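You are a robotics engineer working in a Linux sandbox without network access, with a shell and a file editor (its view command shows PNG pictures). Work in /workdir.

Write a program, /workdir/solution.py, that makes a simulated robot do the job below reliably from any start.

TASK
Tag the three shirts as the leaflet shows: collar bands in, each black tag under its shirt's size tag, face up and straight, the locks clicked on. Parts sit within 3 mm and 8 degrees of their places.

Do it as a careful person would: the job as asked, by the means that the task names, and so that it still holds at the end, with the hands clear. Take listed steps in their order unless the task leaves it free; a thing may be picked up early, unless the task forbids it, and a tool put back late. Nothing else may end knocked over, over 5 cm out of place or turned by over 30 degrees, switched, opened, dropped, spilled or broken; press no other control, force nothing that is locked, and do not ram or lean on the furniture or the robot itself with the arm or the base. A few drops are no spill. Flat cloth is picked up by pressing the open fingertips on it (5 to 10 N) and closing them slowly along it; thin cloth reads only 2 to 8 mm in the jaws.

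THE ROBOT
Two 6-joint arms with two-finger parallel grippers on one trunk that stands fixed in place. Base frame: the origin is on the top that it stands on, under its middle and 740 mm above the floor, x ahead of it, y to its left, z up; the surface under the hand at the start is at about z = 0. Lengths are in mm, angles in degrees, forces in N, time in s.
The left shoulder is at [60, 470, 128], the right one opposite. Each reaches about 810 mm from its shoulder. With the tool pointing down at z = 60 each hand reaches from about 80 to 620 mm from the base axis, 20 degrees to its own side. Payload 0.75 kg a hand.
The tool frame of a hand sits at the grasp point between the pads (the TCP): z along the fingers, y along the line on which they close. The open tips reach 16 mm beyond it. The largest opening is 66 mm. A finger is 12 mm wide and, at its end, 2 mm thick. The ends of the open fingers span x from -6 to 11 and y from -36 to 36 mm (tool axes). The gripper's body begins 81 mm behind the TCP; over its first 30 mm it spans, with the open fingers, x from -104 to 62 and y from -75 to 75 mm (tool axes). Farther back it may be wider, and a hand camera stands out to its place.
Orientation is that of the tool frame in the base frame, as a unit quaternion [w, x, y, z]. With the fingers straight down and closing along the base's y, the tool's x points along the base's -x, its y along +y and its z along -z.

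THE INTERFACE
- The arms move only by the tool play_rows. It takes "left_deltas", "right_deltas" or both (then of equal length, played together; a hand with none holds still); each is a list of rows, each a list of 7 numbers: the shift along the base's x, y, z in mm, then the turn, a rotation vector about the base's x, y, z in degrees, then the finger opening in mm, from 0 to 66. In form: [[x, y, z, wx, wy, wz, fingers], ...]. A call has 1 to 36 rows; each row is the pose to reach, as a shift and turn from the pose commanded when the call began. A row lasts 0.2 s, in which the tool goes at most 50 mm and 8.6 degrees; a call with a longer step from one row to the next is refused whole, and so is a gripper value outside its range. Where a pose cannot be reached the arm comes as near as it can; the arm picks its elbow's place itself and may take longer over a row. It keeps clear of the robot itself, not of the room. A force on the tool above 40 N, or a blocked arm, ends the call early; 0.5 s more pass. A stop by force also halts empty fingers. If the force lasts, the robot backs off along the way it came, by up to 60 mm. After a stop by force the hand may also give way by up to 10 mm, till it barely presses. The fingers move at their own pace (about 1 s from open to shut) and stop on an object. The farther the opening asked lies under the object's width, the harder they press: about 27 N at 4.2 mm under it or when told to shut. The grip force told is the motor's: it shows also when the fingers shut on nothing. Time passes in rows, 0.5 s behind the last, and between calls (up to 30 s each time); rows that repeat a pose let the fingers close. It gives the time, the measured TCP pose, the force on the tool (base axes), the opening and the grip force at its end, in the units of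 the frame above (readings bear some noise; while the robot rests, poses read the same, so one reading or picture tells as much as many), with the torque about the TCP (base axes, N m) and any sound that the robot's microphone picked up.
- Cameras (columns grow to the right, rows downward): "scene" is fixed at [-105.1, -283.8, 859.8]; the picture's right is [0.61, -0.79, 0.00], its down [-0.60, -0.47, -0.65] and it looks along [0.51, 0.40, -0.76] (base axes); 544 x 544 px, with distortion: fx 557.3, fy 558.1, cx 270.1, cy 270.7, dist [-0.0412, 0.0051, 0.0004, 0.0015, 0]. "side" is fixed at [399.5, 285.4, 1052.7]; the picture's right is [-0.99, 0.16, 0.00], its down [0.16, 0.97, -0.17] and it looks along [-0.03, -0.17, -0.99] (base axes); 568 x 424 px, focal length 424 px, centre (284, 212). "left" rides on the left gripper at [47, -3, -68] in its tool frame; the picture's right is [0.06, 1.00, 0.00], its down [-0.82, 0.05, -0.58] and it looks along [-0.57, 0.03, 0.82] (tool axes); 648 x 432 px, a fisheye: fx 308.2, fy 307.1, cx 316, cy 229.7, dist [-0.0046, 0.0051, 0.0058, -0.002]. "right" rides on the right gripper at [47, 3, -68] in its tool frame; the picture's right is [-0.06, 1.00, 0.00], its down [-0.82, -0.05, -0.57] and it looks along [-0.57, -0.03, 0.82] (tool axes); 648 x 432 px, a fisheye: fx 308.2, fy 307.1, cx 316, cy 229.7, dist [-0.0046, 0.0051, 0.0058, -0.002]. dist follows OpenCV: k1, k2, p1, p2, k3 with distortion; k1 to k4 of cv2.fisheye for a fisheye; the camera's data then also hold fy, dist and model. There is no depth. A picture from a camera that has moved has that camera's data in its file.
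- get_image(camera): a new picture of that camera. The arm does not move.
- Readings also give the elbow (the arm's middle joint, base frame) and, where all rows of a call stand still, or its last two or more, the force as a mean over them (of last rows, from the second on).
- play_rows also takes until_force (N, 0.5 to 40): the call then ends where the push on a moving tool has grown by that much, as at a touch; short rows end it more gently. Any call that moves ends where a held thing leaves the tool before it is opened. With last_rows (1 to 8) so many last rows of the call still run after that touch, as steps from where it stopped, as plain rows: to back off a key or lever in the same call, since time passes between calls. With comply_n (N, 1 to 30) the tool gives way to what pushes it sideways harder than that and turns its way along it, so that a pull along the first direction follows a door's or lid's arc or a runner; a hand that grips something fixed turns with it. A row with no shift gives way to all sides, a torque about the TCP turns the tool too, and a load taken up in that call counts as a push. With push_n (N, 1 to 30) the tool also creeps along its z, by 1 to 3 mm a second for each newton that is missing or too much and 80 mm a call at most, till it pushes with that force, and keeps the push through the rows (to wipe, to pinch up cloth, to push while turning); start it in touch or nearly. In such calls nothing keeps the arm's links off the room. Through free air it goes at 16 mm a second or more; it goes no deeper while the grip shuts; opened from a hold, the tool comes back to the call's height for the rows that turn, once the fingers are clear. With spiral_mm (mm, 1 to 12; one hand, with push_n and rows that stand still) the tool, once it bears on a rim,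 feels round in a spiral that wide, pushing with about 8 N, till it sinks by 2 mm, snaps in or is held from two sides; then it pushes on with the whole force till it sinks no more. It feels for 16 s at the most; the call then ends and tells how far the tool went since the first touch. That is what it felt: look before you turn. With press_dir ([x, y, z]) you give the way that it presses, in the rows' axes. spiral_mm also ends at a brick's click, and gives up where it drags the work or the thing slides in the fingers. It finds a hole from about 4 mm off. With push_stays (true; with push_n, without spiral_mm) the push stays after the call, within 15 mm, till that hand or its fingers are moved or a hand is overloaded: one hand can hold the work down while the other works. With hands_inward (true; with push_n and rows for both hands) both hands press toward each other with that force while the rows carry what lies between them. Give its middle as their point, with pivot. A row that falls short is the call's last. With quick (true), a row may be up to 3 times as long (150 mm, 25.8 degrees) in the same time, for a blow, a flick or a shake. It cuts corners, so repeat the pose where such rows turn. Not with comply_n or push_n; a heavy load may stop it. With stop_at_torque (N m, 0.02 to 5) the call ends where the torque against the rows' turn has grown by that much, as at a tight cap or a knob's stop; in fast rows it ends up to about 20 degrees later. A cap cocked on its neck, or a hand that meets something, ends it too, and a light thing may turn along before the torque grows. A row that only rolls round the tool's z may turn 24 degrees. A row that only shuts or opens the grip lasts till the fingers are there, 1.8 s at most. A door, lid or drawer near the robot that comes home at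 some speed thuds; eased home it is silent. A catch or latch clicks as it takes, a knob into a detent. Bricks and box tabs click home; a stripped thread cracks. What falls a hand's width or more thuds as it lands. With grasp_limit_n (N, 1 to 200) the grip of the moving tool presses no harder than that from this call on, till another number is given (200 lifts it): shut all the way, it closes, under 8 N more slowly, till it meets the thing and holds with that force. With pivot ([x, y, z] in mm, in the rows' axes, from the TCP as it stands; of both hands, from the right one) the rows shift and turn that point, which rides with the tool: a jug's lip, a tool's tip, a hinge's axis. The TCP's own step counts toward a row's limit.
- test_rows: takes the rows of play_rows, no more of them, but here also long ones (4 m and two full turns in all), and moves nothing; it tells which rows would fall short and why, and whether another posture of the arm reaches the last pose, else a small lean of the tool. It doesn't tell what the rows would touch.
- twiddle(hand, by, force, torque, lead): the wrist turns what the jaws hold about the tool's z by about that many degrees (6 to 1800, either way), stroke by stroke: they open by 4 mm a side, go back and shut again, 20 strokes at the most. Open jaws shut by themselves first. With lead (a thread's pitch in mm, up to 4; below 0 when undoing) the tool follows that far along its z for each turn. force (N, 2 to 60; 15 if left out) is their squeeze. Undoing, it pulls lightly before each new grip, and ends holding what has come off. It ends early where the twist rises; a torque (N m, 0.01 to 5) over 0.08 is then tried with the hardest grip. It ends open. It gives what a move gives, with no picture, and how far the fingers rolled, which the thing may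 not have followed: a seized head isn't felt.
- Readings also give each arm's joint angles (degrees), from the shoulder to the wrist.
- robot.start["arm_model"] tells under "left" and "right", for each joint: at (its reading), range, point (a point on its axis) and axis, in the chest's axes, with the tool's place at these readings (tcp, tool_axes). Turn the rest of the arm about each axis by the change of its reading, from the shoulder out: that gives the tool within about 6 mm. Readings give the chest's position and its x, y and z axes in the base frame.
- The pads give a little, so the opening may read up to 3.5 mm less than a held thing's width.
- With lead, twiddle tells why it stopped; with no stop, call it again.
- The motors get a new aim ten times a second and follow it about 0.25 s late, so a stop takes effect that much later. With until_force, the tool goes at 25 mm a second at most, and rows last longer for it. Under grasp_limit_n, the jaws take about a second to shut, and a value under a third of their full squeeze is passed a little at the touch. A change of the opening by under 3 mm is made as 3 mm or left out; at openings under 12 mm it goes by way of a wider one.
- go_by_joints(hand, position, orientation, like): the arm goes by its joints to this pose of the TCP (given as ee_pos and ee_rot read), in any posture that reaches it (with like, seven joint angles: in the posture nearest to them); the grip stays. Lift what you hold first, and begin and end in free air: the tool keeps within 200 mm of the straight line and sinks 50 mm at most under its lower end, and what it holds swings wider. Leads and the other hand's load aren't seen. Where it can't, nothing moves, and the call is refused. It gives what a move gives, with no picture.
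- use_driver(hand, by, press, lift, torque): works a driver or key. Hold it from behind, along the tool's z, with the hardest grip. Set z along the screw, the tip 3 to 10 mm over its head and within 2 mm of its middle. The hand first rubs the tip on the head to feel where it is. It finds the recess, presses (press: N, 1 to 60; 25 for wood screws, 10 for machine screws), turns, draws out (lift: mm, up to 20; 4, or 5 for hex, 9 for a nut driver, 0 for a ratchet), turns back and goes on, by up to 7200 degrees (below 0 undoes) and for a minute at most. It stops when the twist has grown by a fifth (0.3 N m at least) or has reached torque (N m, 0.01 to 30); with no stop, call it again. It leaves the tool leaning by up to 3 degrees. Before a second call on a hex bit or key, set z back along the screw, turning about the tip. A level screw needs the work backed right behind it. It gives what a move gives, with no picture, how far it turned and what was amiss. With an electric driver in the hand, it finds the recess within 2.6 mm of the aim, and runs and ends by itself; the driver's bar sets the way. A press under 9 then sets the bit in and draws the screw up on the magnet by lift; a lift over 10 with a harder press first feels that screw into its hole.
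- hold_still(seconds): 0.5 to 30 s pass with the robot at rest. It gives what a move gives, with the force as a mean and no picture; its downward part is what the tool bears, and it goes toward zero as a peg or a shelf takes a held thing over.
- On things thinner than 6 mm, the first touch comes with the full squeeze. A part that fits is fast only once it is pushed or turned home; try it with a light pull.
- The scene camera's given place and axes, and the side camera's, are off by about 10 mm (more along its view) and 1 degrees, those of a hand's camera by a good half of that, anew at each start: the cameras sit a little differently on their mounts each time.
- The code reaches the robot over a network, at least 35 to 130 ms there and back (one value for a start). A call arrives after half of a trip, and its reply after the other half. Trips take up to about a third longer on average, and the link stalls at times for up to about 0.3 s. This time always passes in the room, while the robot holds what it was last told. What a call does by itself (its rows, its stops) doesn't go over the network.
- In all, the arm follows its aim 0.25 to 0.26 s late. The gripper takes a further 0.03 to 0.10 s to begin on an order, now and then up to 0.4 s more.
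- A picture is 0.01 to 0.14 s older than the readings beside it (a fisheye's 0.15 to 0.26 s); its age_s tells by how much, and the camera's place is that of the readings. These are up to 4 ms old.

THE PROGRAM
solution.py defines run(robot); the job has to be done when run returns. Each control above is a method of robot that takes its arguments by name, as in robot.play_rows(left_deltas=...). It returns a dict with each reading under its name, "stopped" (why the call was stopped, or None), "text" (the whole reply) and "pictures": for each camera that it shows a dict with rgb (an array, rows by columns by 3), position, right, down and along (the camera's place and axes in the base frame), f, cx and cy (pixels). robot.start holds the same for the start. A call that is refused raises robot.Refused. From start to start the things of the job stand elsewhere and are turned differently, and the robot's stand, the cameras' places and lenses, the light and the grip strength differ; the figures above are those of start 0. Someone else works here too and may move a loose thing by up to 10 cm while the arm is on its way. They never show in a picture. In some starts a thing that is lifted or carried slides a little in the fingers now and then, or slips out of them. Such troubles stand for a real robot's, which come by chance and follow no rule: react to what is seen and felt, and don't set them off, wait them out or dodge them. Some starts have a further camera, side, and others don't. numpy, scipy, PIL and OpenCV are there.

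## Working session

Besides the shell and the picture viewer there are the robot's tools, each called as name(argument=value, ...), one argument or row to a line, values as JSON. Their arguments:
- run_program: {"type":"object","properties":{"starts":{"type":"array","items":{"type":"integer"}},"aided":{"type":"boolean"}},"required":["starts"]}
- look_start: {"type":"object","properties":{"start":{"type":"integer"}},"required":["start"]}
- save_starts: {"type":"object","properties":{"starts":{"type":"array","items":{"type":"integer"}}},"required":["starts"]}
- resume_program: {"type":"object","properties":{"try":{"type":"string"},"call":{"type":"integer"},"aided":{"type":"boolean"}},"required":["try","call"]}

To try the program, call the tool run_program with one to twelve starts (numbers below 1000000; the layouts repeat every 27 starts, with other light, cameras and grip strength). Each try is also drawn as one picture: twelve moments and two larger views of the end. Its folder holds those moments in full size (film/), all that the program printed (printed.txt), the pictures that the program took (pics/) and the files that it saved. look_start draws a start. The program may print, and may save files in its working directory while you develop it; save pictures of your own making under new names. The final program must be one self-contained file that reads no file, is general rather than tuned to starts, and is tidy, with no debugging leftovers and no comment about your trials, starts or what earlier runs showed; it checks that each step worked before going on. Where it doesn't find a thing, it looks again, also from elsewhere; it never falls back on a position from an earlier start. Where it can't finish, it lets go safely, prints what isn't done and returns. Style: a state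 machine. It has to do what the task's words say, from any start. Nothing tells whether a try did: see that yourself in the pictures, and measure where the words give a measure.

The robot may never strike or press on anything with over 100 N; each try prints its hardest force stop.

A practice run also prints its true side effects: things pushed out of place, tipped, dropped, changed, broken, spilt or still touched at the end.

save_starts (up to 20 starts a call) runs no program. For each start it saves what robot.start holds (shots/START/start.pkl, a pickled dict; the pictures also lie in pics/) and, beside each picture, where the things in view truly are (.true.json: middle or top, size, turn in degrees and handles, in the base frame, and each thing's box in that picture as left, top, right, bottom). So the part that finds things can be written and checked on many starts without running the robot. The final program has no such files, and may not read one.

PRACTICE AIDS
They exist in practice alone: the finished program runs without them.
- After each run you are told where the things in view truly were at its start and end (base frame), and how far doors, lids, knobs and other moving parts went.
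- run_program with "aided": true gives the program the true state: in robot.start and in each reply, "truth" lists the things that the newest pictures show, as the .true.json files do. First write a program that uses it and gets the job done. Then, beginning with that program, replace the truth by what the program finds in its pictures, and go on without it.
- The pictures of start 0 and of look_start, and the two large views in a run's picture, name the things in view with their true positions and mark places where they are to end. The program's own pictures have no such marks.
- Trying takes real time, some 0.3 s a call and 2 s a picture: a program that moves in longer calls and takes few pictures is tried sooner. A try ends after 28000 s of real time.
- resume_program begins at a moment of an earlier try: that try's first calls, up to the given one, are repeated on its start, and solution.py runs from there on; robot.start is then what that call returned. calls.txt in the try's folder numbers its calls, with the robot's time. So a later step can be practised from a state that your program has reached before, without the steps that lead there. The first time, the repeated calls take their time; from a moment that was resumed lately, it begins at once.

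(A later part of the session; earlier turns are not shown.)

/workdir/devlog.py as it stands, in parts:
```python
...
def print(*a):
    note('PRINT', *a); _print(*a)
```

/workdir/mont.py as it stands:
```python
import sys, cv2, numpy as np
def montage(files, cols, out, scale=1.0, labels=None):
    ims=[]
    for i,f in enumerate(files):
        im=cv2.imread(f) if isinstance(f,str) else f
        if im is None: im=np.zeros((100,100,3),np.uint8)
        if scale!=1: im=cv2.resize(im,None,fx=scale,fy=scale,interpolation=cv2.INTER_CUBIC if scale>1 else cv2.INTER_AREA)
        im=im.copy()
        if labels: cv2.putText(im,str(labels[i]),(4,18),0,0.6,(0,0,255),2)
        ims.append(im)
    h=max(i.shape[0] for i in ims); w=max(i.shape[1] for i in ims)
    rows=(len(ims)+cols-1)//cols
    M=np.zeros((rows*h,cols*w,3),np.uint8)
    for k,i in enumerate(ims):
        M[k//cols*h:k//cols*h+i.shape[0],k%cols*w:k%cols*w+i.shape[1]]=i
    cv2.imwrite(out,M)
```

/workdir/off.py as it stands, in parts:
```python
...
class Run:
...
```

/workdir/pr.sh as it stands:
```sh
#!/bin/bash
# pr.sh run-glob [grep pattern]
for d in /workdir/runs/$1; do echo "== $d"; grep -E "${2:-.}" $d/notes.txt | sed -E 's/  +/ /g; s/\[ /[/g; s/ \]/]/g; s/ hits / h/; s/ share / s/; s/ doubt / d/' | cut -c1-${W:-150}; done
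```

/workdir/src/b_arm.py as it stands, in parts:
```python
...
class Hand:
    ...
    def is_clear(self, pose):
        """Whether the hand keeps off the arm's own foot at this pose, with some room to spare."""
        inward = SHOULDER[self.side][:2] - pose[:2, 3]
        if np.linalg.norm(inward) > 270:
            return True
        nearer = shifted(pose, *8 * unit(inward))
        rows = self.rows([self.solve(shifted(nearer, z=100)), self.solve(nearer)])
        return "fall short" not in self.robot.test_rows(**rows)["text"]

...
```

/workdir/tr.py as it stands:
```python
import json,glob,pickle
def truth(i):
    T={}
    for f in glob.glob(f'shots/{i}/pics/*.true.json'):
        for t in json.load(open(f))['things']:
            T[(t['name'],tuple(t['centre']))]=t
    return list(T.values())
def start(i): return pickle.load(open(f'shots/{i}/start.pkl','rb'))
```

run_program(
  starts=[2,3,4,5],
  aided=true,
)

```text
start 2: the program ran to its end; ended at 712 s after 487 calls; force stops 0; side effects: none; picture: runs/022_start2/film.png
truly, at the start (base frame, mm): shirt board middle [260.0, 54.0, 20.0], turned -95.0 degrees; collar band middle [199.0, 450.0, 10.0], turned -114.0 degrees; black hang tag middle [477.0, 342.0, 14.0], turned -89.0 degrees; size six tag middle [483.0, 96.0, 14.0], turned -89.0 degrees; collar band middle [318.0, 504.0, 10.0], turned -78.0 degrees; black hang tag middle [480.0, 178.0, 14.0], turned -89.0 degrees; size four tag middle [487.0, -68.0, 14.0], turned -89.0 degrees; collar band middle [408.0, 442.0, 10.0], turned -85.0 degrees; black hang tag middle [482.0, 14.0, 14.0], turned -89.0 degrees; size eight tag middle [478.0, 260.0, 14.0], turned -89.0 degrees; tag lock middle [506.0, -147.0, 12.0],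 turned 91.0 degrees; tag lock middle [470.0, -190.0, 12.0], turned 91.0 degrees; tag lock middle [507.0, -231.0, 12.0], turned 91.0 degrees; tag rack middle [484.0, 62.0, 7.0], turned -89.0 degrees; thumb nut middle [310.0, -425.0, 7.0], turned 90.0 degrees; eyelet middle [370.0, -425.0, 8.0], turned 90.0 degrees
truly, at the end (base frame, mm): shirt board middle [261.0, 54.0, 20.0], turned -95.0 degrees; collar band middle [324.0, -165.0, 32.0], turned -96.0 degrees; black hang tag middle [280.0, 267.0, 25.0], turned -95.0 degrees; size six tag middle [286.0, 267.0, 25.0], turned -95.0 degrees; collar band middle [363.0, 259.0, 32.0], turned -97.0 degrees; black hang tag middle [260.0, 54.0, 25.0], turned -95.0 degrees; size four tag middle [268.0, 54.0, 25.0], turned -95.0 degrees; collar band middle [344.0, 46.0, 32.0], turned -96.0 degrees; black hang tag middle [242.0, -158.0, 25.0], turned -95.0 degrees; size eight tag middle [245.0, -157.0, 25.0], turned -95.0 degrees; tag lock middle [298.0, 51.0, 35.0], turned 88.0 degrees; tag lock middle [317.0, 263.0, 35.0], turned 86.0 degrees; tag lock middle [278.0, -161.0, 35.0], turned 84.0 degrees; thumb nut middle [310.0, -425.0, 7.0], turned 90.0 degrees; thumb nut middle [250.0, -425.0, 7.0], turned 90.0 degrees; eyelet middle [370.0, -425.0, 8.0], turned 90.0 degrees
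Setback: the lock is not where it was
Setback: the lock is not where it was
Setback: the lock is not where it was

start 3: the program ran to its end; ended at 716 s after 471 calls; force stops 0; side effects: none; picture: runs/022_start3/film.png
truly, at the start (base frame, mm): shirt board middle [260.0, 43.0, 20.0], turned -86.0 degrees; collar band middle [198.0, 498.0, 10.0], turned -107.0 degrees; black hang tag middle [521.0, 291.0, 14.0], turned -94.0 degrees; size six tag middle [505.0, 46.0, 14.0], turned -94.0 degrees; collar band middle [286.0, 439.0, 10.0], turned -87.0 degrees; black hang tag middle [509.0, 128.0, 14.0], turned -94.0 degrees; size four tag middle [495.0, -118.0, 14.0], turned -94.0 degrees; collar band middle [407.0, 500.0, 10.0], turned -88.0 degrees; black hang tag middle [497.0, -36.0, 14.0], turned -94.0 degrees; size eight tag middle [515.0, 210.0, 14.0], turned -94.0 degrees; tag lock middle [506.0, -199.0, 12.0], turned 86.0 degrees; tag lock middle [467.0, -238.0, 12.0], turned 86.0 degrees; tag lock middle [500.0, -283.0, 12.0], turned 86.0 degrees; tag rack middle [504.0, 12.0, 7.0], turned -94.0 degrees; thumb nut middle [310.0, -425.0, 7.0], turned 90.0 degrees; eyelet middle [370.0, -425.0, 8.0], turned 90.0 degrees
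truly, at the end (base frame, mm): shirt board middle [260.0, 43.0, 20.0], turned -86.0 degrees; collar band middle [343.0, 49.0, 32.0], turned -86.0 degrees; black hang tag middle [243.0, 256.0, 25.0], turned -86.0 degrees; size six tag middle [249.0, 256.0, 25.0], turned -86.0 degrees; collar band middle [358.0, -163.0, 32.0], turned -86.0 degrees; black hang tag middle [259.0, 43.0, 25.0], turned -86.0 degrees; size four tag middle [269.0, 45.0, 25.0], turned -86.0 degrees; collar band middle [326.0, 261.0, 32.0], turned -87.0 degrees; black hang tag middle [275.0, -170.0, 25.0], turned -86.0 degrees; size eight tag middle [279.0, -168.0, 25.0], turned -86.0 degrees; tag lock middle [280.0, 258.0, 35.0], turned 87.0 degrees; tag lock middle [297.0, 46.0, 35.0], turned 90.0 degrees; tag lock middle [313.0, -167.0, 35.0], turned 91.0 degrees; thumb nut middle [310.0, -425.0, 7.0], turned 90.0 degrees; thumb nut middle [250.0, -425.0, 7.0], turned 90.0 degrees; eyelet middle [370.0, -425.0, 8.0], turned 90.0 degrees
Setback: the collar band is not where it was
Setback: the lock is not where it was

start 4: the program ran to its end; ended at 327 s after 253 calls; force stops 0; side effects: none; picture: runs/022_start4/film.png
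truly, at the start (base frame, mm): shirt board middle [291.0, 43.0, 20.0], turned -93.0 degrees; collar band middle [197.0, 456.0, 10.0], turned -117.0 degrees; black hang tag middle [499.0, 336.0, 14.0], turned -90.0 degrees; size six tag middle [500.0, 90.0, 14.0], turned -90.0 degrees; collar band middle [292.0, 471.0, 10.0], turned -105.0 degrees; black hang tag middle [499.0, 172.0, 14.0], turned -90.0 degrees; size four tag middle [502.0, -74.0, 14.0], turned -90.0 degrees; collar band middle [397.0, 432.0, 10.0], turned -113.0 degrees; black hang tag middle [498.0, 8.0, 14.0], turned -90.0 degrees; size eight tag middle [499.0, 254.0, 14.0], turned -90.0 degrees; tag lock middle [519.0, -154.0, 12.0], turned 90.0 degrees; tag lock middle [483.0, -196.0, 12.0], turned 90.0 degrees; tag lock middle [519.0, -238.0, 12.0], turned 90.0 degrees; tag rack middle [501.0, 56.0, 7.0], turned -90.0 degrees; tagging leaflet middle [665.0, 112.0, 133.0], turned -89.0 degrees; eyelet middle [370.0, -425.0, 8.0], turned 90.0 degrees
truly, at the end (base frame, mm): shirt board middle [291.0, 43.0, 20.0], turned -93.0 degrees; collar band middle [373.0, 40.0, 38.0], turned -93.0 degrees; black hang tag middle [499.0, 336.0, 14.0], turned -90.0 degrees; size six tag middle [500.0, 90.0, 14.0], turned -90.0 degrees; collar band middle [292.0, 471.0, 10.0], turned -105.0 degrees; black hang tag middle [499.0, 172.0, 14.0], turned -90.0 degrees; size four tag middle [502.0, -74.0, 14.0], turned -90.0 degrees; collar band middle [363.0, -174.0, 32.0], turned -94.0 degrees; black hang tag middle [498.0, 8.0, 14.0], turned -90.0 degrees; size eight tag middle [499.0, 254.0, 14.0], turned -90.0 degrees; tag lock middle [519.0, -154.0, 12.0], turned 90.0 degrees; tag lock middle [483.0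, -196.0, 12.0], turned 90.0 degrees; tag lock middle [519.0, -238.0, 12.0], turned 90.0 degrees; thumb nut middle [310.0, -425.0, 7.0], turned 90.0 degrees; thumb nut middle [250.0, -425.0, 7.0], turned 90.0 degrees; eyelet middle [370.0, -425.0, 8.0], turned 90.0 degrees
Setback: not all shirts are in sight
Setback: shirt 4 is not where it was
Setback: not all parts are in sight and in reach
Setback: not all parts are in sight and in reach
Setback: not all parts are in sight and in reach
Setback: not all parts are in sight and in reach
Setback: not all parts are in sight and in reach

start 5: the program ran to its end; ended at 3310 s after 28348 calls; force stops 0; side effects: none; picture: runs/022_start5/film.png
truly, at the start (base frame, mm): shirt board middle [280.0, 66.0, 20.0], turned -96.0 degrees; collar band middle [194.0, 463.0, 10.0], turned -108.0 degrees; black hang tag middle [517.0, 361.0, 14.0], turned -91.0 degrees; size six tag middle [516.0, 115.0, 14.0], turned -91.0 degrees; collar band middle [306.0, 505.0, 10.0], turned -89.0 degrees; black hang tag middle [515.0, 197.0, 14.0], turned -91.0 degrees; size four tag middle [517.0, -49.0, 14.0], turned -91.0 degrees; collar band middle [450.0, 482.0, 10.0], turned -74.0 degrees; black hang tag middle [513.0, 33.0, 14.0], turned -91.0 degrees; size eight tag middle [516.0, 279.0, 14.0], turned -91.0 degrees; tag lock middle [533.0, -129.0, 12.0], turned 89.0 degrees; tag lock middle [496.0, -171.0, 12.0], turned 89.0 degrees; tag lock middle [532.0, -213.0, 12.0], turned 89.0 degrees; tag rack middle [517.0, 81.0, 7.0], turned -91.0 degrees; tagging leaflet middle [688.0, 109.0, 133.0], turned -92.0 degrees; thumb nut middle [310.0, -425.0, 7.0], turned 90.0 degrees
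truly, at the end (base frame, mm): shirt board middle [280.0, 66.0, 20.0], turned -96.0 degrees; collar band middle [194.0, 463.0, 10.0], turned -108.0 degrees; black hang tag middle [517.0, 361.0, 14.0], turned -91.0 degrees; size six tag middle [516.0, 115.0, 14.0], turned -91.0 degrees; collar band middle [306.0, 505.0, 10.0], turned -89.0 degrees; black hang tag middle [515.0, 197.0, 14.0], turned -91.0 degrees; size four tag middle [517.0, -49.0, 14.0], turned -91.0 degrees; collar band middle [450.0, 482.0, 10.0], turned -74.0 degrees; black hang tag middle [513.0, 33.0, 14.0], turned -91.0 degrees; size eight tag middle [516.0, 279.0, 14.0], turned -91.0 degrees; tag lock middle [533.0, -129.0, 12.0], turned 89.0 degrees; tag lock middle [496.0, -171.0, 12.0], turned 89.0 degrees; tag lock middle [532.0, -213.0, 12.0], turned 89.0 degrees; thumb nut middle [310.0, -425.0, 7.0], turned 90.0 degrees; thumb nut middle [250.0, -425.0, 7.0], turned 90.0 degrees; eyelet middle [370.0, -425.0, 8.0], turned 90.0 degrees
Setback: not all parts are in sight and in reach
Setback: not all parts are in sight and in reach
Setback: not all parts are in sight and in reach
Setback: not all parts are in sight and in reach
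Setback: not all parts are in sight and in reach
Setback: not all parts are in sight and in reach
```

```bash
cd /workdir; ls runs/022_start2; ./pr.sh '022*' 'PRINT|lost' | head -60
```

```text
calls.txt
film
film.png
log.pkl
notes.txt
pics
printed.txt
solution.py
== /workdir/runs/022_start2
c386 v132 PRINT Setback: the lock is not where it was
c389 v134 lost [375.8 256.9 18.3 -0. -0. 0.] [('tag lock', [297.0, 51.0, 35.0], 88.0, 0), ('tag lock', [471.0, -190.0, 12.0], 91.0, 0), ('tag lock', [
c402 v144 PRINT Setback: the lock is not where it was
c405 v146 lost [371.6 243.3 18.9 0. 0. 0.] [('tag lock', [297.0, 51.0, 35.0], 88.0, 0), ('tag lock', [471.0, -190.0, 12.0], 91.0, 0), ('tag lock', [27
c416 v155 PRINT Setback: the lock is not where it was
c419 v157 lost [307.7 29. 19. -0. 0. 0.] [('tag lock', [297.0, 51.0, 35.0], 88.0, 0), ('tag lock', [471.0, -190.0, 12.0], 91.0, 0), ('tag lock', [278.
== /workdir/runs/022_start3
c98 v42 PRINT Setback: the collar band is not where it was
c101 v44 lost [406.6 501.7 24.8 1. -1.3 -0.7] [('collar band', [198.0, 498.0, 10.0], -107.0, 0), ('collar band', [359.0, -163.0, 32.0], -86.0, 0), ('c
c394 v133 PRINT Setback: the lock is not where it was
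c397 v135 lost [338.8 257. 18.7 0. -0. 0.] [('tag lock', [506.0, -198.0, 12.0], 86.0, 0), ('tag lock', [297.0, 46.0, 35.0], 90.0, 0), ('tag lock', [31
== /workdir/runs/022_start4
c31 v32 PRINT Setback: not all shirts are in sight
c148 v55 PRINT Setback: shirt 4 is not where it was
c151 v57 lost [375.3 38.7 46.6 0.9 -0.5 0.5] [('collar band', [373.0, 40.0, 38.0], -93.0, 12), ('collar band', [292.0, 471.0, 10.0], -105.0, 0), ('col
c173 v75 PRINT Setback: not all parts are in sight and in reach
c192 v91 PRINT Setback: not all parts are in sight and in reach
c211 v107 PRINT Setback: not all parts are in sight and in reach
c230 v123 PRINT Setback: not all parts are in sight and in reach
c249 v139 PRINT Setback: not all parts are in sight and in reach
== /workdir/runs/022_start5
c4755 v39 PRINT Setback: not all parts are in sight and in reach
c9476 v43 PRINT Setback: not all parts are in sight and in reach
c14193 v43 PRINT Setback: not all parts are in sight and in reach
c18910 v43 PRINT Setback: not all parts are in sight and in reach
c23627 v43 PRINT Setback: not all parts are in sight and in reach
c28344 v43 PRINT Setback: not all parts are in sight and in reach
```

```bash
cd /workdir; ./pr.sh '022_start5' 'spot|fingers' | head -30; cat > t.py <<'E'
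from off import *
import collections,re
R=Run('022_start5')
C=collections.Counter(re.sub(r'[-\d.]+','#',c[2]['text'])[:200] for c in R.D['calls'] if c[0]=='test_rows')
for k,v in C.most_common(4): print(v,k)
t=[c for c in R.D['calls'] if c[0]=='test_rows']
for c in t[:6]: print(np.array(list(c[1].values())[0])[-1].round(0),c[2]['text'][:130])
E
python3 t.py
```

```text
== /workdir/runs/022_start5
c8 v0 fingers left h96 s1.00 d0.17/0.24 [6. -1.2 2.7 0.1 -0.3 0.1]
c14 v1 fingers right h96 s1.00 d0.18/0.23 [4.1 5.5 -1.6 0.4 -0.3 0.2]
c16 v2 spot shirt 8 h191 s1.00 d0.42/0.27 [274.4 -147.1 17. -9. 3.8 -2.5]
c16 v2 spot shirt 4 h158 s1.00 d0.57/0.31 [307.5 63.5 21.5 -9.1 3.6 -2.4]
c18 v11 spot black tag h64 s0.78 d1.40/0.63 [548.1 14.7 15.1 -3.7 0.1 0.4]
c18 v13 spot size 4 tag h96 s1.00 d1.13/0.54 [544.1 -62.1 11.8 -3.6 0.7 0.5]
c18 v15 spot lock h44 s0.88 d1.77/0.96 [519.3 -222.7 18.5 -0. 0.1 -0.1]
c21 v16 spot shirt 6 h181 s1.00 d0.48/0.26 [329.3 279.4 20.7 -3. 1.1 0.]
c21 v16 spot shirt 4 h162 s0.99 d0.58/0.29 [318. 67.7 23.8 -3. 1.2 0.2]
c21 v17 spot collar band h103 s0.90 d1.39/0.77 [178. 459.9 19.8 -14.8 0.2 -0.1]
c23 v24 spot black tag h61 s0.74 d1.10/0.70 [536.5 202.3 13.1 2.4 -0.3 0.7]
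c23 v25 spot size 6 tag h106 s1.00 d0.88/0.62 [543.6 121.3 14. 2.6 0.1 0.5]
c23 v26 spot size 8 tag h105 s0.99 d1.24/0.48 [534.6 283.1 12.4 3.1 0.6 0.9]
c25 v29 spot collar band h133 s0.98 d0.93/0.55 [438.9 482.1 17.2 19.4 -0.3 0.5]
c25 v30 spot black tag h75 s0.91 d0.96/0.77 [546.7 366.2 15.1 2.3 -1.5 0.3]
c29 v35 spot shirt 6 h174 s0.99 d0.91/0.34 [348.1 276.6 23. -3.2 0.2 -0.4]
c29 v36 spot collar band h117 s0.86 d0.74/0.83 [303.4 503.2 19.8 4.5 -0.6 -0.]
c4757 v40 spot shirt 4 h170 s1.00 d0.50/0.28 [314.8 57.7 22.2 -8.5 -0.1 -0.1]
c4757 v40 spot shirt 8 h189 s1.00 d0.47/0.25 [283.5 -152.5 24.4 -8.6 0.2 0.]
c4759 v42 spot shirt 6 h56 s0.30 d1.46/0.48 [511.4 47. 24.6 -5.2 -1. -2.7]
c4759 v43 spot lock h44 s0.88 d1.79/0.96 [484. -177.8 18.3 0. 0.1 0.]
c4759 v43 spot lock h42 s0.84 d1.84/0.96 [520.6 -138.8 18.8 -0. 0.1 -0.1]
24277 left hand would fall short: row # (row #: the arm would meet the robot's body; short by # mm and # degrees; no clear posture reaches the last pose from here)
2045 left hand would fall short: row # (row #: the arm would meet the robot's body; short by # mm and # degrees; another posture of the arm reaches the last pose)
1645 left hand would fall short: row # (row #: the arm would meet the robot's body; short by # mm and # degrees; no clear posture reaches the last pose from here; it does with the tool turned by [#, #, #] 
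300 left hand would fall short: row #, # (row #: the arm would meet the robot's body; short by # mm and # degrees; no clear posture reaches the last pose from here)
[ -53.  -12. -153.   -2.  -13.  -14.   66.] left hand would fall short: row 2 (row 2: the arm would meet the robot's body; short by 69.0 mm and 0.0 degrees; no clear posture 
[ -69.  -71. -153.   -1.  -12.  -15.   66.] left hand would fall short: row 2 (row 2: the arm would meet the robot's body; short by 69.0 mm and 0.0 degrees; no clear posture 
[ -51.  -13. -155.   -1.   -3.  -15.   66.] left hand would fall short: row 2 (row 2: the arm would meet the robot's body; short by 68.0 mm and 0.0 degrees; no clear posture 
[ -67.  -72. -155.   -0.   -2.  -15.   66.] left hand would fall short: row 2 (row 2: the arm would meet the robot's body; short by 69.0 mm and 0.0 degrees; no clear posture 
[ -49.  -14. -157.    1.    7.  -15.   66.] left hand would fall short: row 2 (row 2: the arm would meet the robot's body; short by 67.0 mm and 0.0 degrees; another posture o
[ -60.   -9. -153.    1.  -12.    5.   66.] left hand would fall short: row 2 (row 2: the arm would meet the robot's body; short by 71.0 mm and 0.0 degrees; no clear posture 
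```

```bash
cd /workdir && ./pr.sh '022_start4' . | awk -F' ' '{c=substr($1,2)+0} c>=128 && c<=173' | head -30; ./pr.sh '022_start4' 'spot shirt' | head -6
```

```text
c128 v50 gap 3.0
c130 v51 held collar band h58 s0.95 d0.60/1.34 [2.8 0.7 0.4 2.6 -0.1 0.7]
c133 v52 held collar band h60 s0.98 d0.59/1.41 [0.1 0. 0.2 0.1 -0.2 -0.3]
c133 v52 shirt 4 h82 s1.00 d0.80/0.78 [2.9 7.8 -6.4 -0.1 0.5 -4.]
c136 v53 held collar band h53 s0.85 d0.69/1.54 [0.2 0.1 0.8 -0. 1. -1.5]
c136 v53 shirt 4 h41 s0.53 d0.46/0.66 [-0.8 -2.8 2. 0. -4.9 -1.7]
c142 v54 held collar band h55 s0.93 d0.57/2.38 [-0.2 -0. 0.4 -0.8 1.7 2.8]
c142 v54 shirt 4 h37 s0.54 d0.75/1.74 [-0.3 0.3 -0. 0. -0.3 1.4]
c142 v54 band [0.4 -0.6 5.1 -0.7 1.7 1.3]
c148 v55 shirt 4 h63 s0.44 d0.65/0.88 [-2.5 -6.2 0.2 0.1 -2.9 5.]
c148 v55 PRINT Setback: shirt 4 is not where it was
c151 v57 lost [375.3 38.7 46.6 0.9 -0.5 0.5] [('collar band', [373.0, 40.0, 38.0], -93.0, 12), ('collar band', [292.0, 471.0, 10.0], -105.0, 0), ('col
c158 v62 spot shirt 8 h175 s1.00 d0.48/0.30 [309.9 -168.1 23.9 -4.8 -0.4 0.3]
c158 v62 spot shirt 4 h140 s1.00 d0.61/0.33 [327.6 44.1 20.4 -4.8 -0.7 0.6]
c163 v66 spot shirt 6 h206 s1.00 d0.49/0.23 [330.2 247.3 10.2 1.5 3.8 4.1]
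c173 v75 PRINT Setback: not all parts are in sight and in reach
== /workdir/runs/022_start4
c16 v2 spot shirt 8 h177 s1.00 d0.49/0.30 [312.6 -162.1 24.2 -4.8 -1.4 -2.]
c16 v2 spot shirt 4 h136 s1.00 d0.59/0.33 [330.4 50.3 29.1 -4.7 -1.7 -1.8]
c33 v33 spot shirt 4 h169 s1.00 d0.50/0.29 [324.1 45. 21.1 -4.8 -0.1 -0.1]
c33 v33 spot shirt 8 h161 s0.99 d0.56/0.32 [306.1 -166.5 23.4 -4.9 0.1 0.1]
c35 v34 spot shirt 6 h76 s0.40 d1.14/0.40 [499.8 25.2 25.1 0.8 1.2 0.2]
```

```bash
cd /workdir && wc -l src/*.py devlog.py && cat src/a_base.py src/b_arm.py
```

```text
  103 src/a_base.py
  193 src/b_arm.py
  341 src/c_view.py
   10 src/d_calib.py
   82 src/e_parts.py
  340 src/f_job.py
   74 devlog.py
 1143 total
"""Tags three folded shirts: collar bands, black tags, size tags and locks, in the leaflet's order.

Everything is found with the hand cameras, by fitting outlines of known size to the edges in their
pictures. Poses are 4x4 matrices in the base frame (mm). A hand's pose is that of the point between
its fingertips, with x away from its camera, y along the jaws and z up the fingers.
"""
import collections
import itertools
import math

import cv2
import numpy as np


# ---------------------------------------------------------------- geometry

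def turn(vector):
    """Rotation matrix of a rotation vector in radians."""
    return cv2.Rodrigues(np.asarray(vector, float))[0]


def turn_vector(rotation):
    return cv2.Rodrigues(np.ascontiguousarray(rotation))[0].ravel()


def about_y(angle):
    return turn([0, angle, 0])


def about_z(angle):
    return turn([0, 0, angle])


def rigid(position, rotation):
    pose = np.eye(4)
    pose[:3, :3], pose[:3, 3] = rotation, position
    return pose


def place(x=0.0, y=0.0, z=0.0, yaw=0.0, lean=0.0):
    """A pose turned by yaw, whose downward axis leans forward by lean (degrees)."""
    return rigid([x, y, z], about_z(math.radians(yaw)) @ about_y(-math.radians(lean)))


def shifted(pose, x=0.0, y=0.0, z=0.0):
    return rigid(pose[:3, 3] + [x, y, z], pose[:3, :3])


def at_height(pose, z):
    return shifted(pose, z=z - pose[2, 3])


def inverse(pose):
    return rigid(-pose[:3, :3].T @ pose[:3, 3], pose[:3, :3].T)


def carry(pose, points):
    return np.asarray(points, float) @ pose[:3, :3].T + pose[:3, 3]


def yaw_of(pose):
    return math.degrees(math.atan2(-pose[0, 1], pose[1, 1]))


def tilt_of(pose):
    return math.degrees(math.acos(min(1.0, pose[2, 2])))


def levelled(pose):
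    return place(*pose[:3, 3], yaw_of(pose))


def wrap(angle, period=360.0):
    return (angle + period / 2) % period - period / 2


def apart(a, b):
    """Horizontal distance between two poses."""
    return float(np.linalg.norm(a[:2, 3] - b[:2, 3]))


def unit(vectors):
    return vectors / (np.linalg.norm(vectors, axis=-1, keepdims=True) + 1e-12)


def nearest_rotation(matrix):
    u, _, v = np.linalg.svd(matrix)
    return u @ v


def from_quaternion(quaternion):
    w, *axis = quaternion
    return turn(unit(np.array(axis, float)) * 2 * math.atan2(np.linalg.norm(axis), w))


def to_quaternion(rotation):
    vector = turn_vector(rotation)
    half = np.linalg.norm(vector) / 2
    return [math.cos(half), *(unit(vector) * math.sin(half)).tolist()]


class Setback(Exception):
    """A step did not work out; the state machine decides what to try next."""


# ---------------------------------------------------------------- the arms

SHOULDER = {"left": np.array([60.0, 470.0, 128.0]), "right": np.array([60.0, -470.0, 128.0])}
UPPER_ARM, FOREARM, WRIST_TO_TCP = np.array([59.55, 0.0, 300.05]), 300.0, 199.75
TIP_IN_TOOL = rigid([5.0, 0.0, 16.0], np.diag([-1.0, 1.0, -1.0]))
JOINT_LOW = np.radians([-170, -100, 28, -170, 15, -170])
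JOINT_HIGH = np.radians([170, 67, 172, 170, 122, 170])
SAG = np.radians([[0, -0.51, -0.27, 0, 0, 0], [0, -1.81, -0.45, 0, 0, 0]])  # arm drawn in, arm stretched out
FRICTION = np.radians([[0.16, 0.67, 0.46, 0.13, 0.19, 0.14], [0.16, 1.43, 0.24, 0.13, 0.19, 0.14]])
LEAST_STEP = np.radians([0.04, 0.05, 0.05, 0.08, 0.08, 0.15])
OPEN, REST_ROWS, CRUISE = 66.0, 3, 85.0


def forward(side, joints):
    """The tool pose at these joint angles."""
    upper = about_z(joints[0]) @ about_y(joints[1])
    lower = upper @ about_y(joints[2])
    tool = lower @ about_z(joints[3]) @ about_y(joints[4]) @ about_z(joints[5])
    return rigid(SHOULDER[side] + upper @ UPPER_ARM + lower[:, 2] * FOREARM + tool[:, 2] * WRIST_TO_TCP, tool)


def joints_for(side, tool):
    """Joint angles for a tool pose, elbow up; beyond its reach the arm comes out straight."""
    wrist = tool[:3, 3] - WRIST_TO_TCP * tool[:3, 2] - SHOULDER[side]
    upper, offset = np.linalg.norm(UPPER_ARM), math.atan2(UPPER_ARM[0], UPPER_ARM[2])
    bend = math.acos(np.clip((wrist @ wrist - upper ** 2 - FOREARM ** 2) / (2 * upper * FOREARM), -1, 1))
    waist = math.atan2(wrist[1], wrist[0])
    shoulder = (math.atan2(math.hypot(wrist[0], wrist[1]), wrist[2]) - offset
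                - math.atan2(FOREARM * math.sin(bend), upper + FOREARM * math.cos(bend)))
    rest = (about_z(waist) @ about_y(shoulder + bend + offset)).T @ tool[:3, :3]
    return np.array([waist, shoulder, bend + offset, math.atan2(rest[1, 2], rest[0, 2]),
                     math.acos(np.clip(rest[2, 2], -1, 1)), math.atan2(rest[2, 1], -rest[2, 0])])


class Hand:
    """One arm with its gripper and camera. It learns its joints' friction and its readings' errors."""

    def __init__(self, robot, side):
        self.robot, self.side = robot, side
        self.read(robot.start)
        self.aim = self.tool.copy()
        self.opening, self.heard = OPEN, ""
        self.trim = np.zeros((2, 6))
        self.tilt_error, self.height_error = np.zeros(3), 0.0
        self.mount = inverse(self.pose) @ camera_pose(robot.start["pictures"][side])

    def read(self, reply):
        side = self.side
        self.tool = rigid(reply[side + "_ee_pos"], from_quaternion(reply[side + "_ee_rot"]))
        self.joints = joints_for(side, self.tool)
        self.gap = reply[side + "_finger_gap"]
        self.force = np.array(reply[side + "_contact_force"], float)
        self.reply = reply

    def bearing(self, pose):
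        """The turn of the arm's own plane when it reaches for this pose."""
        offset = pose[:3, 3] - SHOULDER[self.side]
        return about_z(math.atan2(offset[1], offset[0]))

    @property
    def pose(self):
        tip = self.tool @ TIP_IN_TOOL
        return rigid(tip[:3, 3] + [0, 0, self.height_error], turn(self.bearing(tip) @ self.tilt_error) @ tip[:3, :3])

    def solve(self, pose):
        rotation = turn(-self.bearing(pose) @ self.tilt_error) @ pose[:3, :3]
        return joints_for(self.side, rigid(pose[:3, 3] - [0, 0, self.height_error], rotation) @ inverse(TIP_IN_TOOL))

    def leeway(self, pose):
        """How many degrees the tightest joint has left at this pose."""
        joints = self.solve(pose)
        return math.degrees(min(*(joints - JOINT_LOW), *(JOINT_HIGH - joints)))

    def is_clear(self, pose):
        """Whether the hand keeps off the arm's own foot at this pose, with some room to spare."""
        inward = SHOULDER[self.side][:2] - pose[:2, 3]
        if np.linalg.norm(inward) > 270:
            return True
        nearer = shifted(pose, *8 * unit(inward))
        rows = self.rows([self.solve(shifted(nearer, z=100)), self.solve(nearer)])
        return "fall short" not in self.robot.test_rows(**rows)["text"]

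    def learn_level(self, seen, height):
        """Corrects the hand's pose by a thing seen that is known to lie level at this height; returns its pose."""
        before = self.pose
        self.tilt_error = self.tilt_error + self.bearing(before).T @ np.cross(seen[:3, 2], [0, 0, 1])
        self.height_error += height - (self.pose @ inverse(before) @ seen)[2, 3]
        return levelled(self.pose @ inverse(before) @ seen)

    def rows(self, path):
        aims = [forward(self.side, joints) for joints in path]
        rows = [[*(aim[:3, 3] - self.aim[:3, 3]), *np.degrees(turn_vector(aim[:3, :3] @ self.aim[:3, :3].T)), self.opening]
                for aim in aims]
        return {self.side + "_deltas": np.array(rows).tolist()}

    def play(self, path, **options):
        """Commands the joint angles in path, one row each."""
        self.read(self.robot.play_rows(**self.rows(path), **options))
        self.heard = self.reply.get("heard") or ""
        if self.reply["stopped"]:
            self.aim = self.tool.copy()
            raise Setback(f"the {self.side} arm was stopped: {self.reply['stopped']}")
        self.aim = forward(self.side, path[-1])

    def anchor(self, rise):
        """Rises by an absolute command, so that the commanded pose is known exactly."""
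        aim = shifted(self.tool, z=rise)
        self.read(self.robot.go_by_joints(hand=self.side, position=aim[:3, 3].tolist(), orientation=to_quaternion(aim[:3, :3]),
                                          like=self.reply[self.side + "_joint angles"]))
        self.aim = aim

    def lead(self, joints, heading):
        """How far the commands must lie ahead of these joint angles, for weight and for friction."""
        tool = forward(self.side, joints)
        wrist = tool[:3, 3] - WRIST_TO_TCP * tool[:3, 2] - SHOULDER[self.side]
        stretch = (math.hypot(wrist[0], wrist[1]) - 200) / 400
        blend = np.array([1 - stretch, stretch])
        return blend @ SAG + self.trim[0] + heading * (blend @ FRICTION + self.trim[1])

    def follow(self, waypoints, pressing=False):
        """Goes through joint angles, leading each joint by its friction, and learns from where it ends."""
        path, last, heading = [joints_for(self.side, self.aim)], self.joints, np.zeros(6)
        for joints in waypoints:
            moving = np.abs(joints - last) > LEAST_STEP
            heading = np.where(moving, np.sign(joints - last), heading)
            if len(path) == 1 and not pressing:
                path.append(last + self.lead(last, 0.7 * heading))
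            last = np.where(moving, joints, last)
            path.append(last + self.lead(last, heading))
        rows = []
        for a, b in zip(path, path[1:]):
            step = inverse(forward(self.side, a)) @ forward(self.side, b)
            count = math.ceil(max(np.linalg.norm(step[:3, 3]) / 45, np.linalg.norm(turn_vector(step[:3, :3])) / 0.135, 1))
            rows += [a + (b - a) * k / count for k in range(1, count + 1)]
        rows += rows[-1:] * REST_ROWS
        for first in range(0, len(rows), 30):
            self.play(rows[first:first + 30])
        if not pressing:
            miss = np.clip(last - self.joints, -0.008, 0.008) * (heading != 0)
            self.trim = 0.95 * self.trim + np.array([0.2 * miss, 0.1 * miss * heading])

    def move(self, goal, step=35.0, pressing=False):
        """A straight move, in rows of about step mm."""
        if self.leeway(goal) < -4:
            raise Setback(f"the {self.side} arm cannot reach {np.round(goal[:3, 3])}")
        start = self.pose
        shift, yaw = goal[:3, 3] - start[:3, 3], wrap(yaw_of(goal) - yaw_of(start))
        sweep = np.degrees(self.solve(goal) - self.joints)
        yaw += 360 * round((sweep[0] - sweep[5] - yaw) / 360)
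        rest = turn_vector(start[:3, :3].T @ about_z(-math.radians(yaw)) @ goal[:3, :3])
        count = math.ceil(max(np.linalg.norm(shift) / step, math.hypot(yaw, np.degrees(np.linalg.norm(rest))) / 7, 1))
        poses = [rigid(start[:3, 3] + shift * s, about_z(math.radians(yaw * s)) @ start[:3, :3] @ turn(rest * s))
                 for s in np.arange(1, count + 1) / count]
        self.follow([np.clip(self.solve(pose), JOINT_LOW - 0.07, JOINT_HIGH + 0.07) for pose in poses], pressing)

    def settle(self, goal, within=1.0, step=8.0):
        """Moves, and corrects until the readings put the fingertips within so many mm of the goal."""
        for _ in range(5):
            self.move(goal, step)
            if apart(goal, self.pose) < within and abs(goal[2, 3] - self.pose[2, 3]) < 1.5 * within:
                return

    def travel(self, goal):
        """Goes up until clear of everything on the table, across, and down to the goal."""
        if apart(self.pose, goal) > 30:
            if self.pose[2, 3] < CRUISE - 10:
                self.move(self.within_reach(at_height(self.pose, CRUISE)), 20)
            if goal[2, 3] < CRUISE - 10:
                self.move(self.within_reach(at_height(goal, CRUISE)))
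        self.move(goal, 35 if goal[2, 3] >= CRUISE - 10 else 15)

    def within_reach(self, pose):
        """This pose, drawn toward the shoulder if it lies too far out."""
        inward = 4 * unit(SHOULDER[self.side][:2] - pose[:2, 3])
        while self.solve(pose)[2] < JOINT_LOW[2]:
            pose = shifted(pose, *inward)
        return pose

    def grip(self, opening, limit=200.0):
        if opening != self.opening:
            self.opening = opening
            self.play([joints_for(self.side, self.aim)] * 3, grasp_limit_n=limit)

    def picture(self):
        return self.robot.get_image(camera=self.side)["pictures"][self.side]

    def view(self, picture):
        return View(picture, self.pose @ self.mount, self.pose, self.gap)

    def look(self):
        return self.view(self.picture())
```

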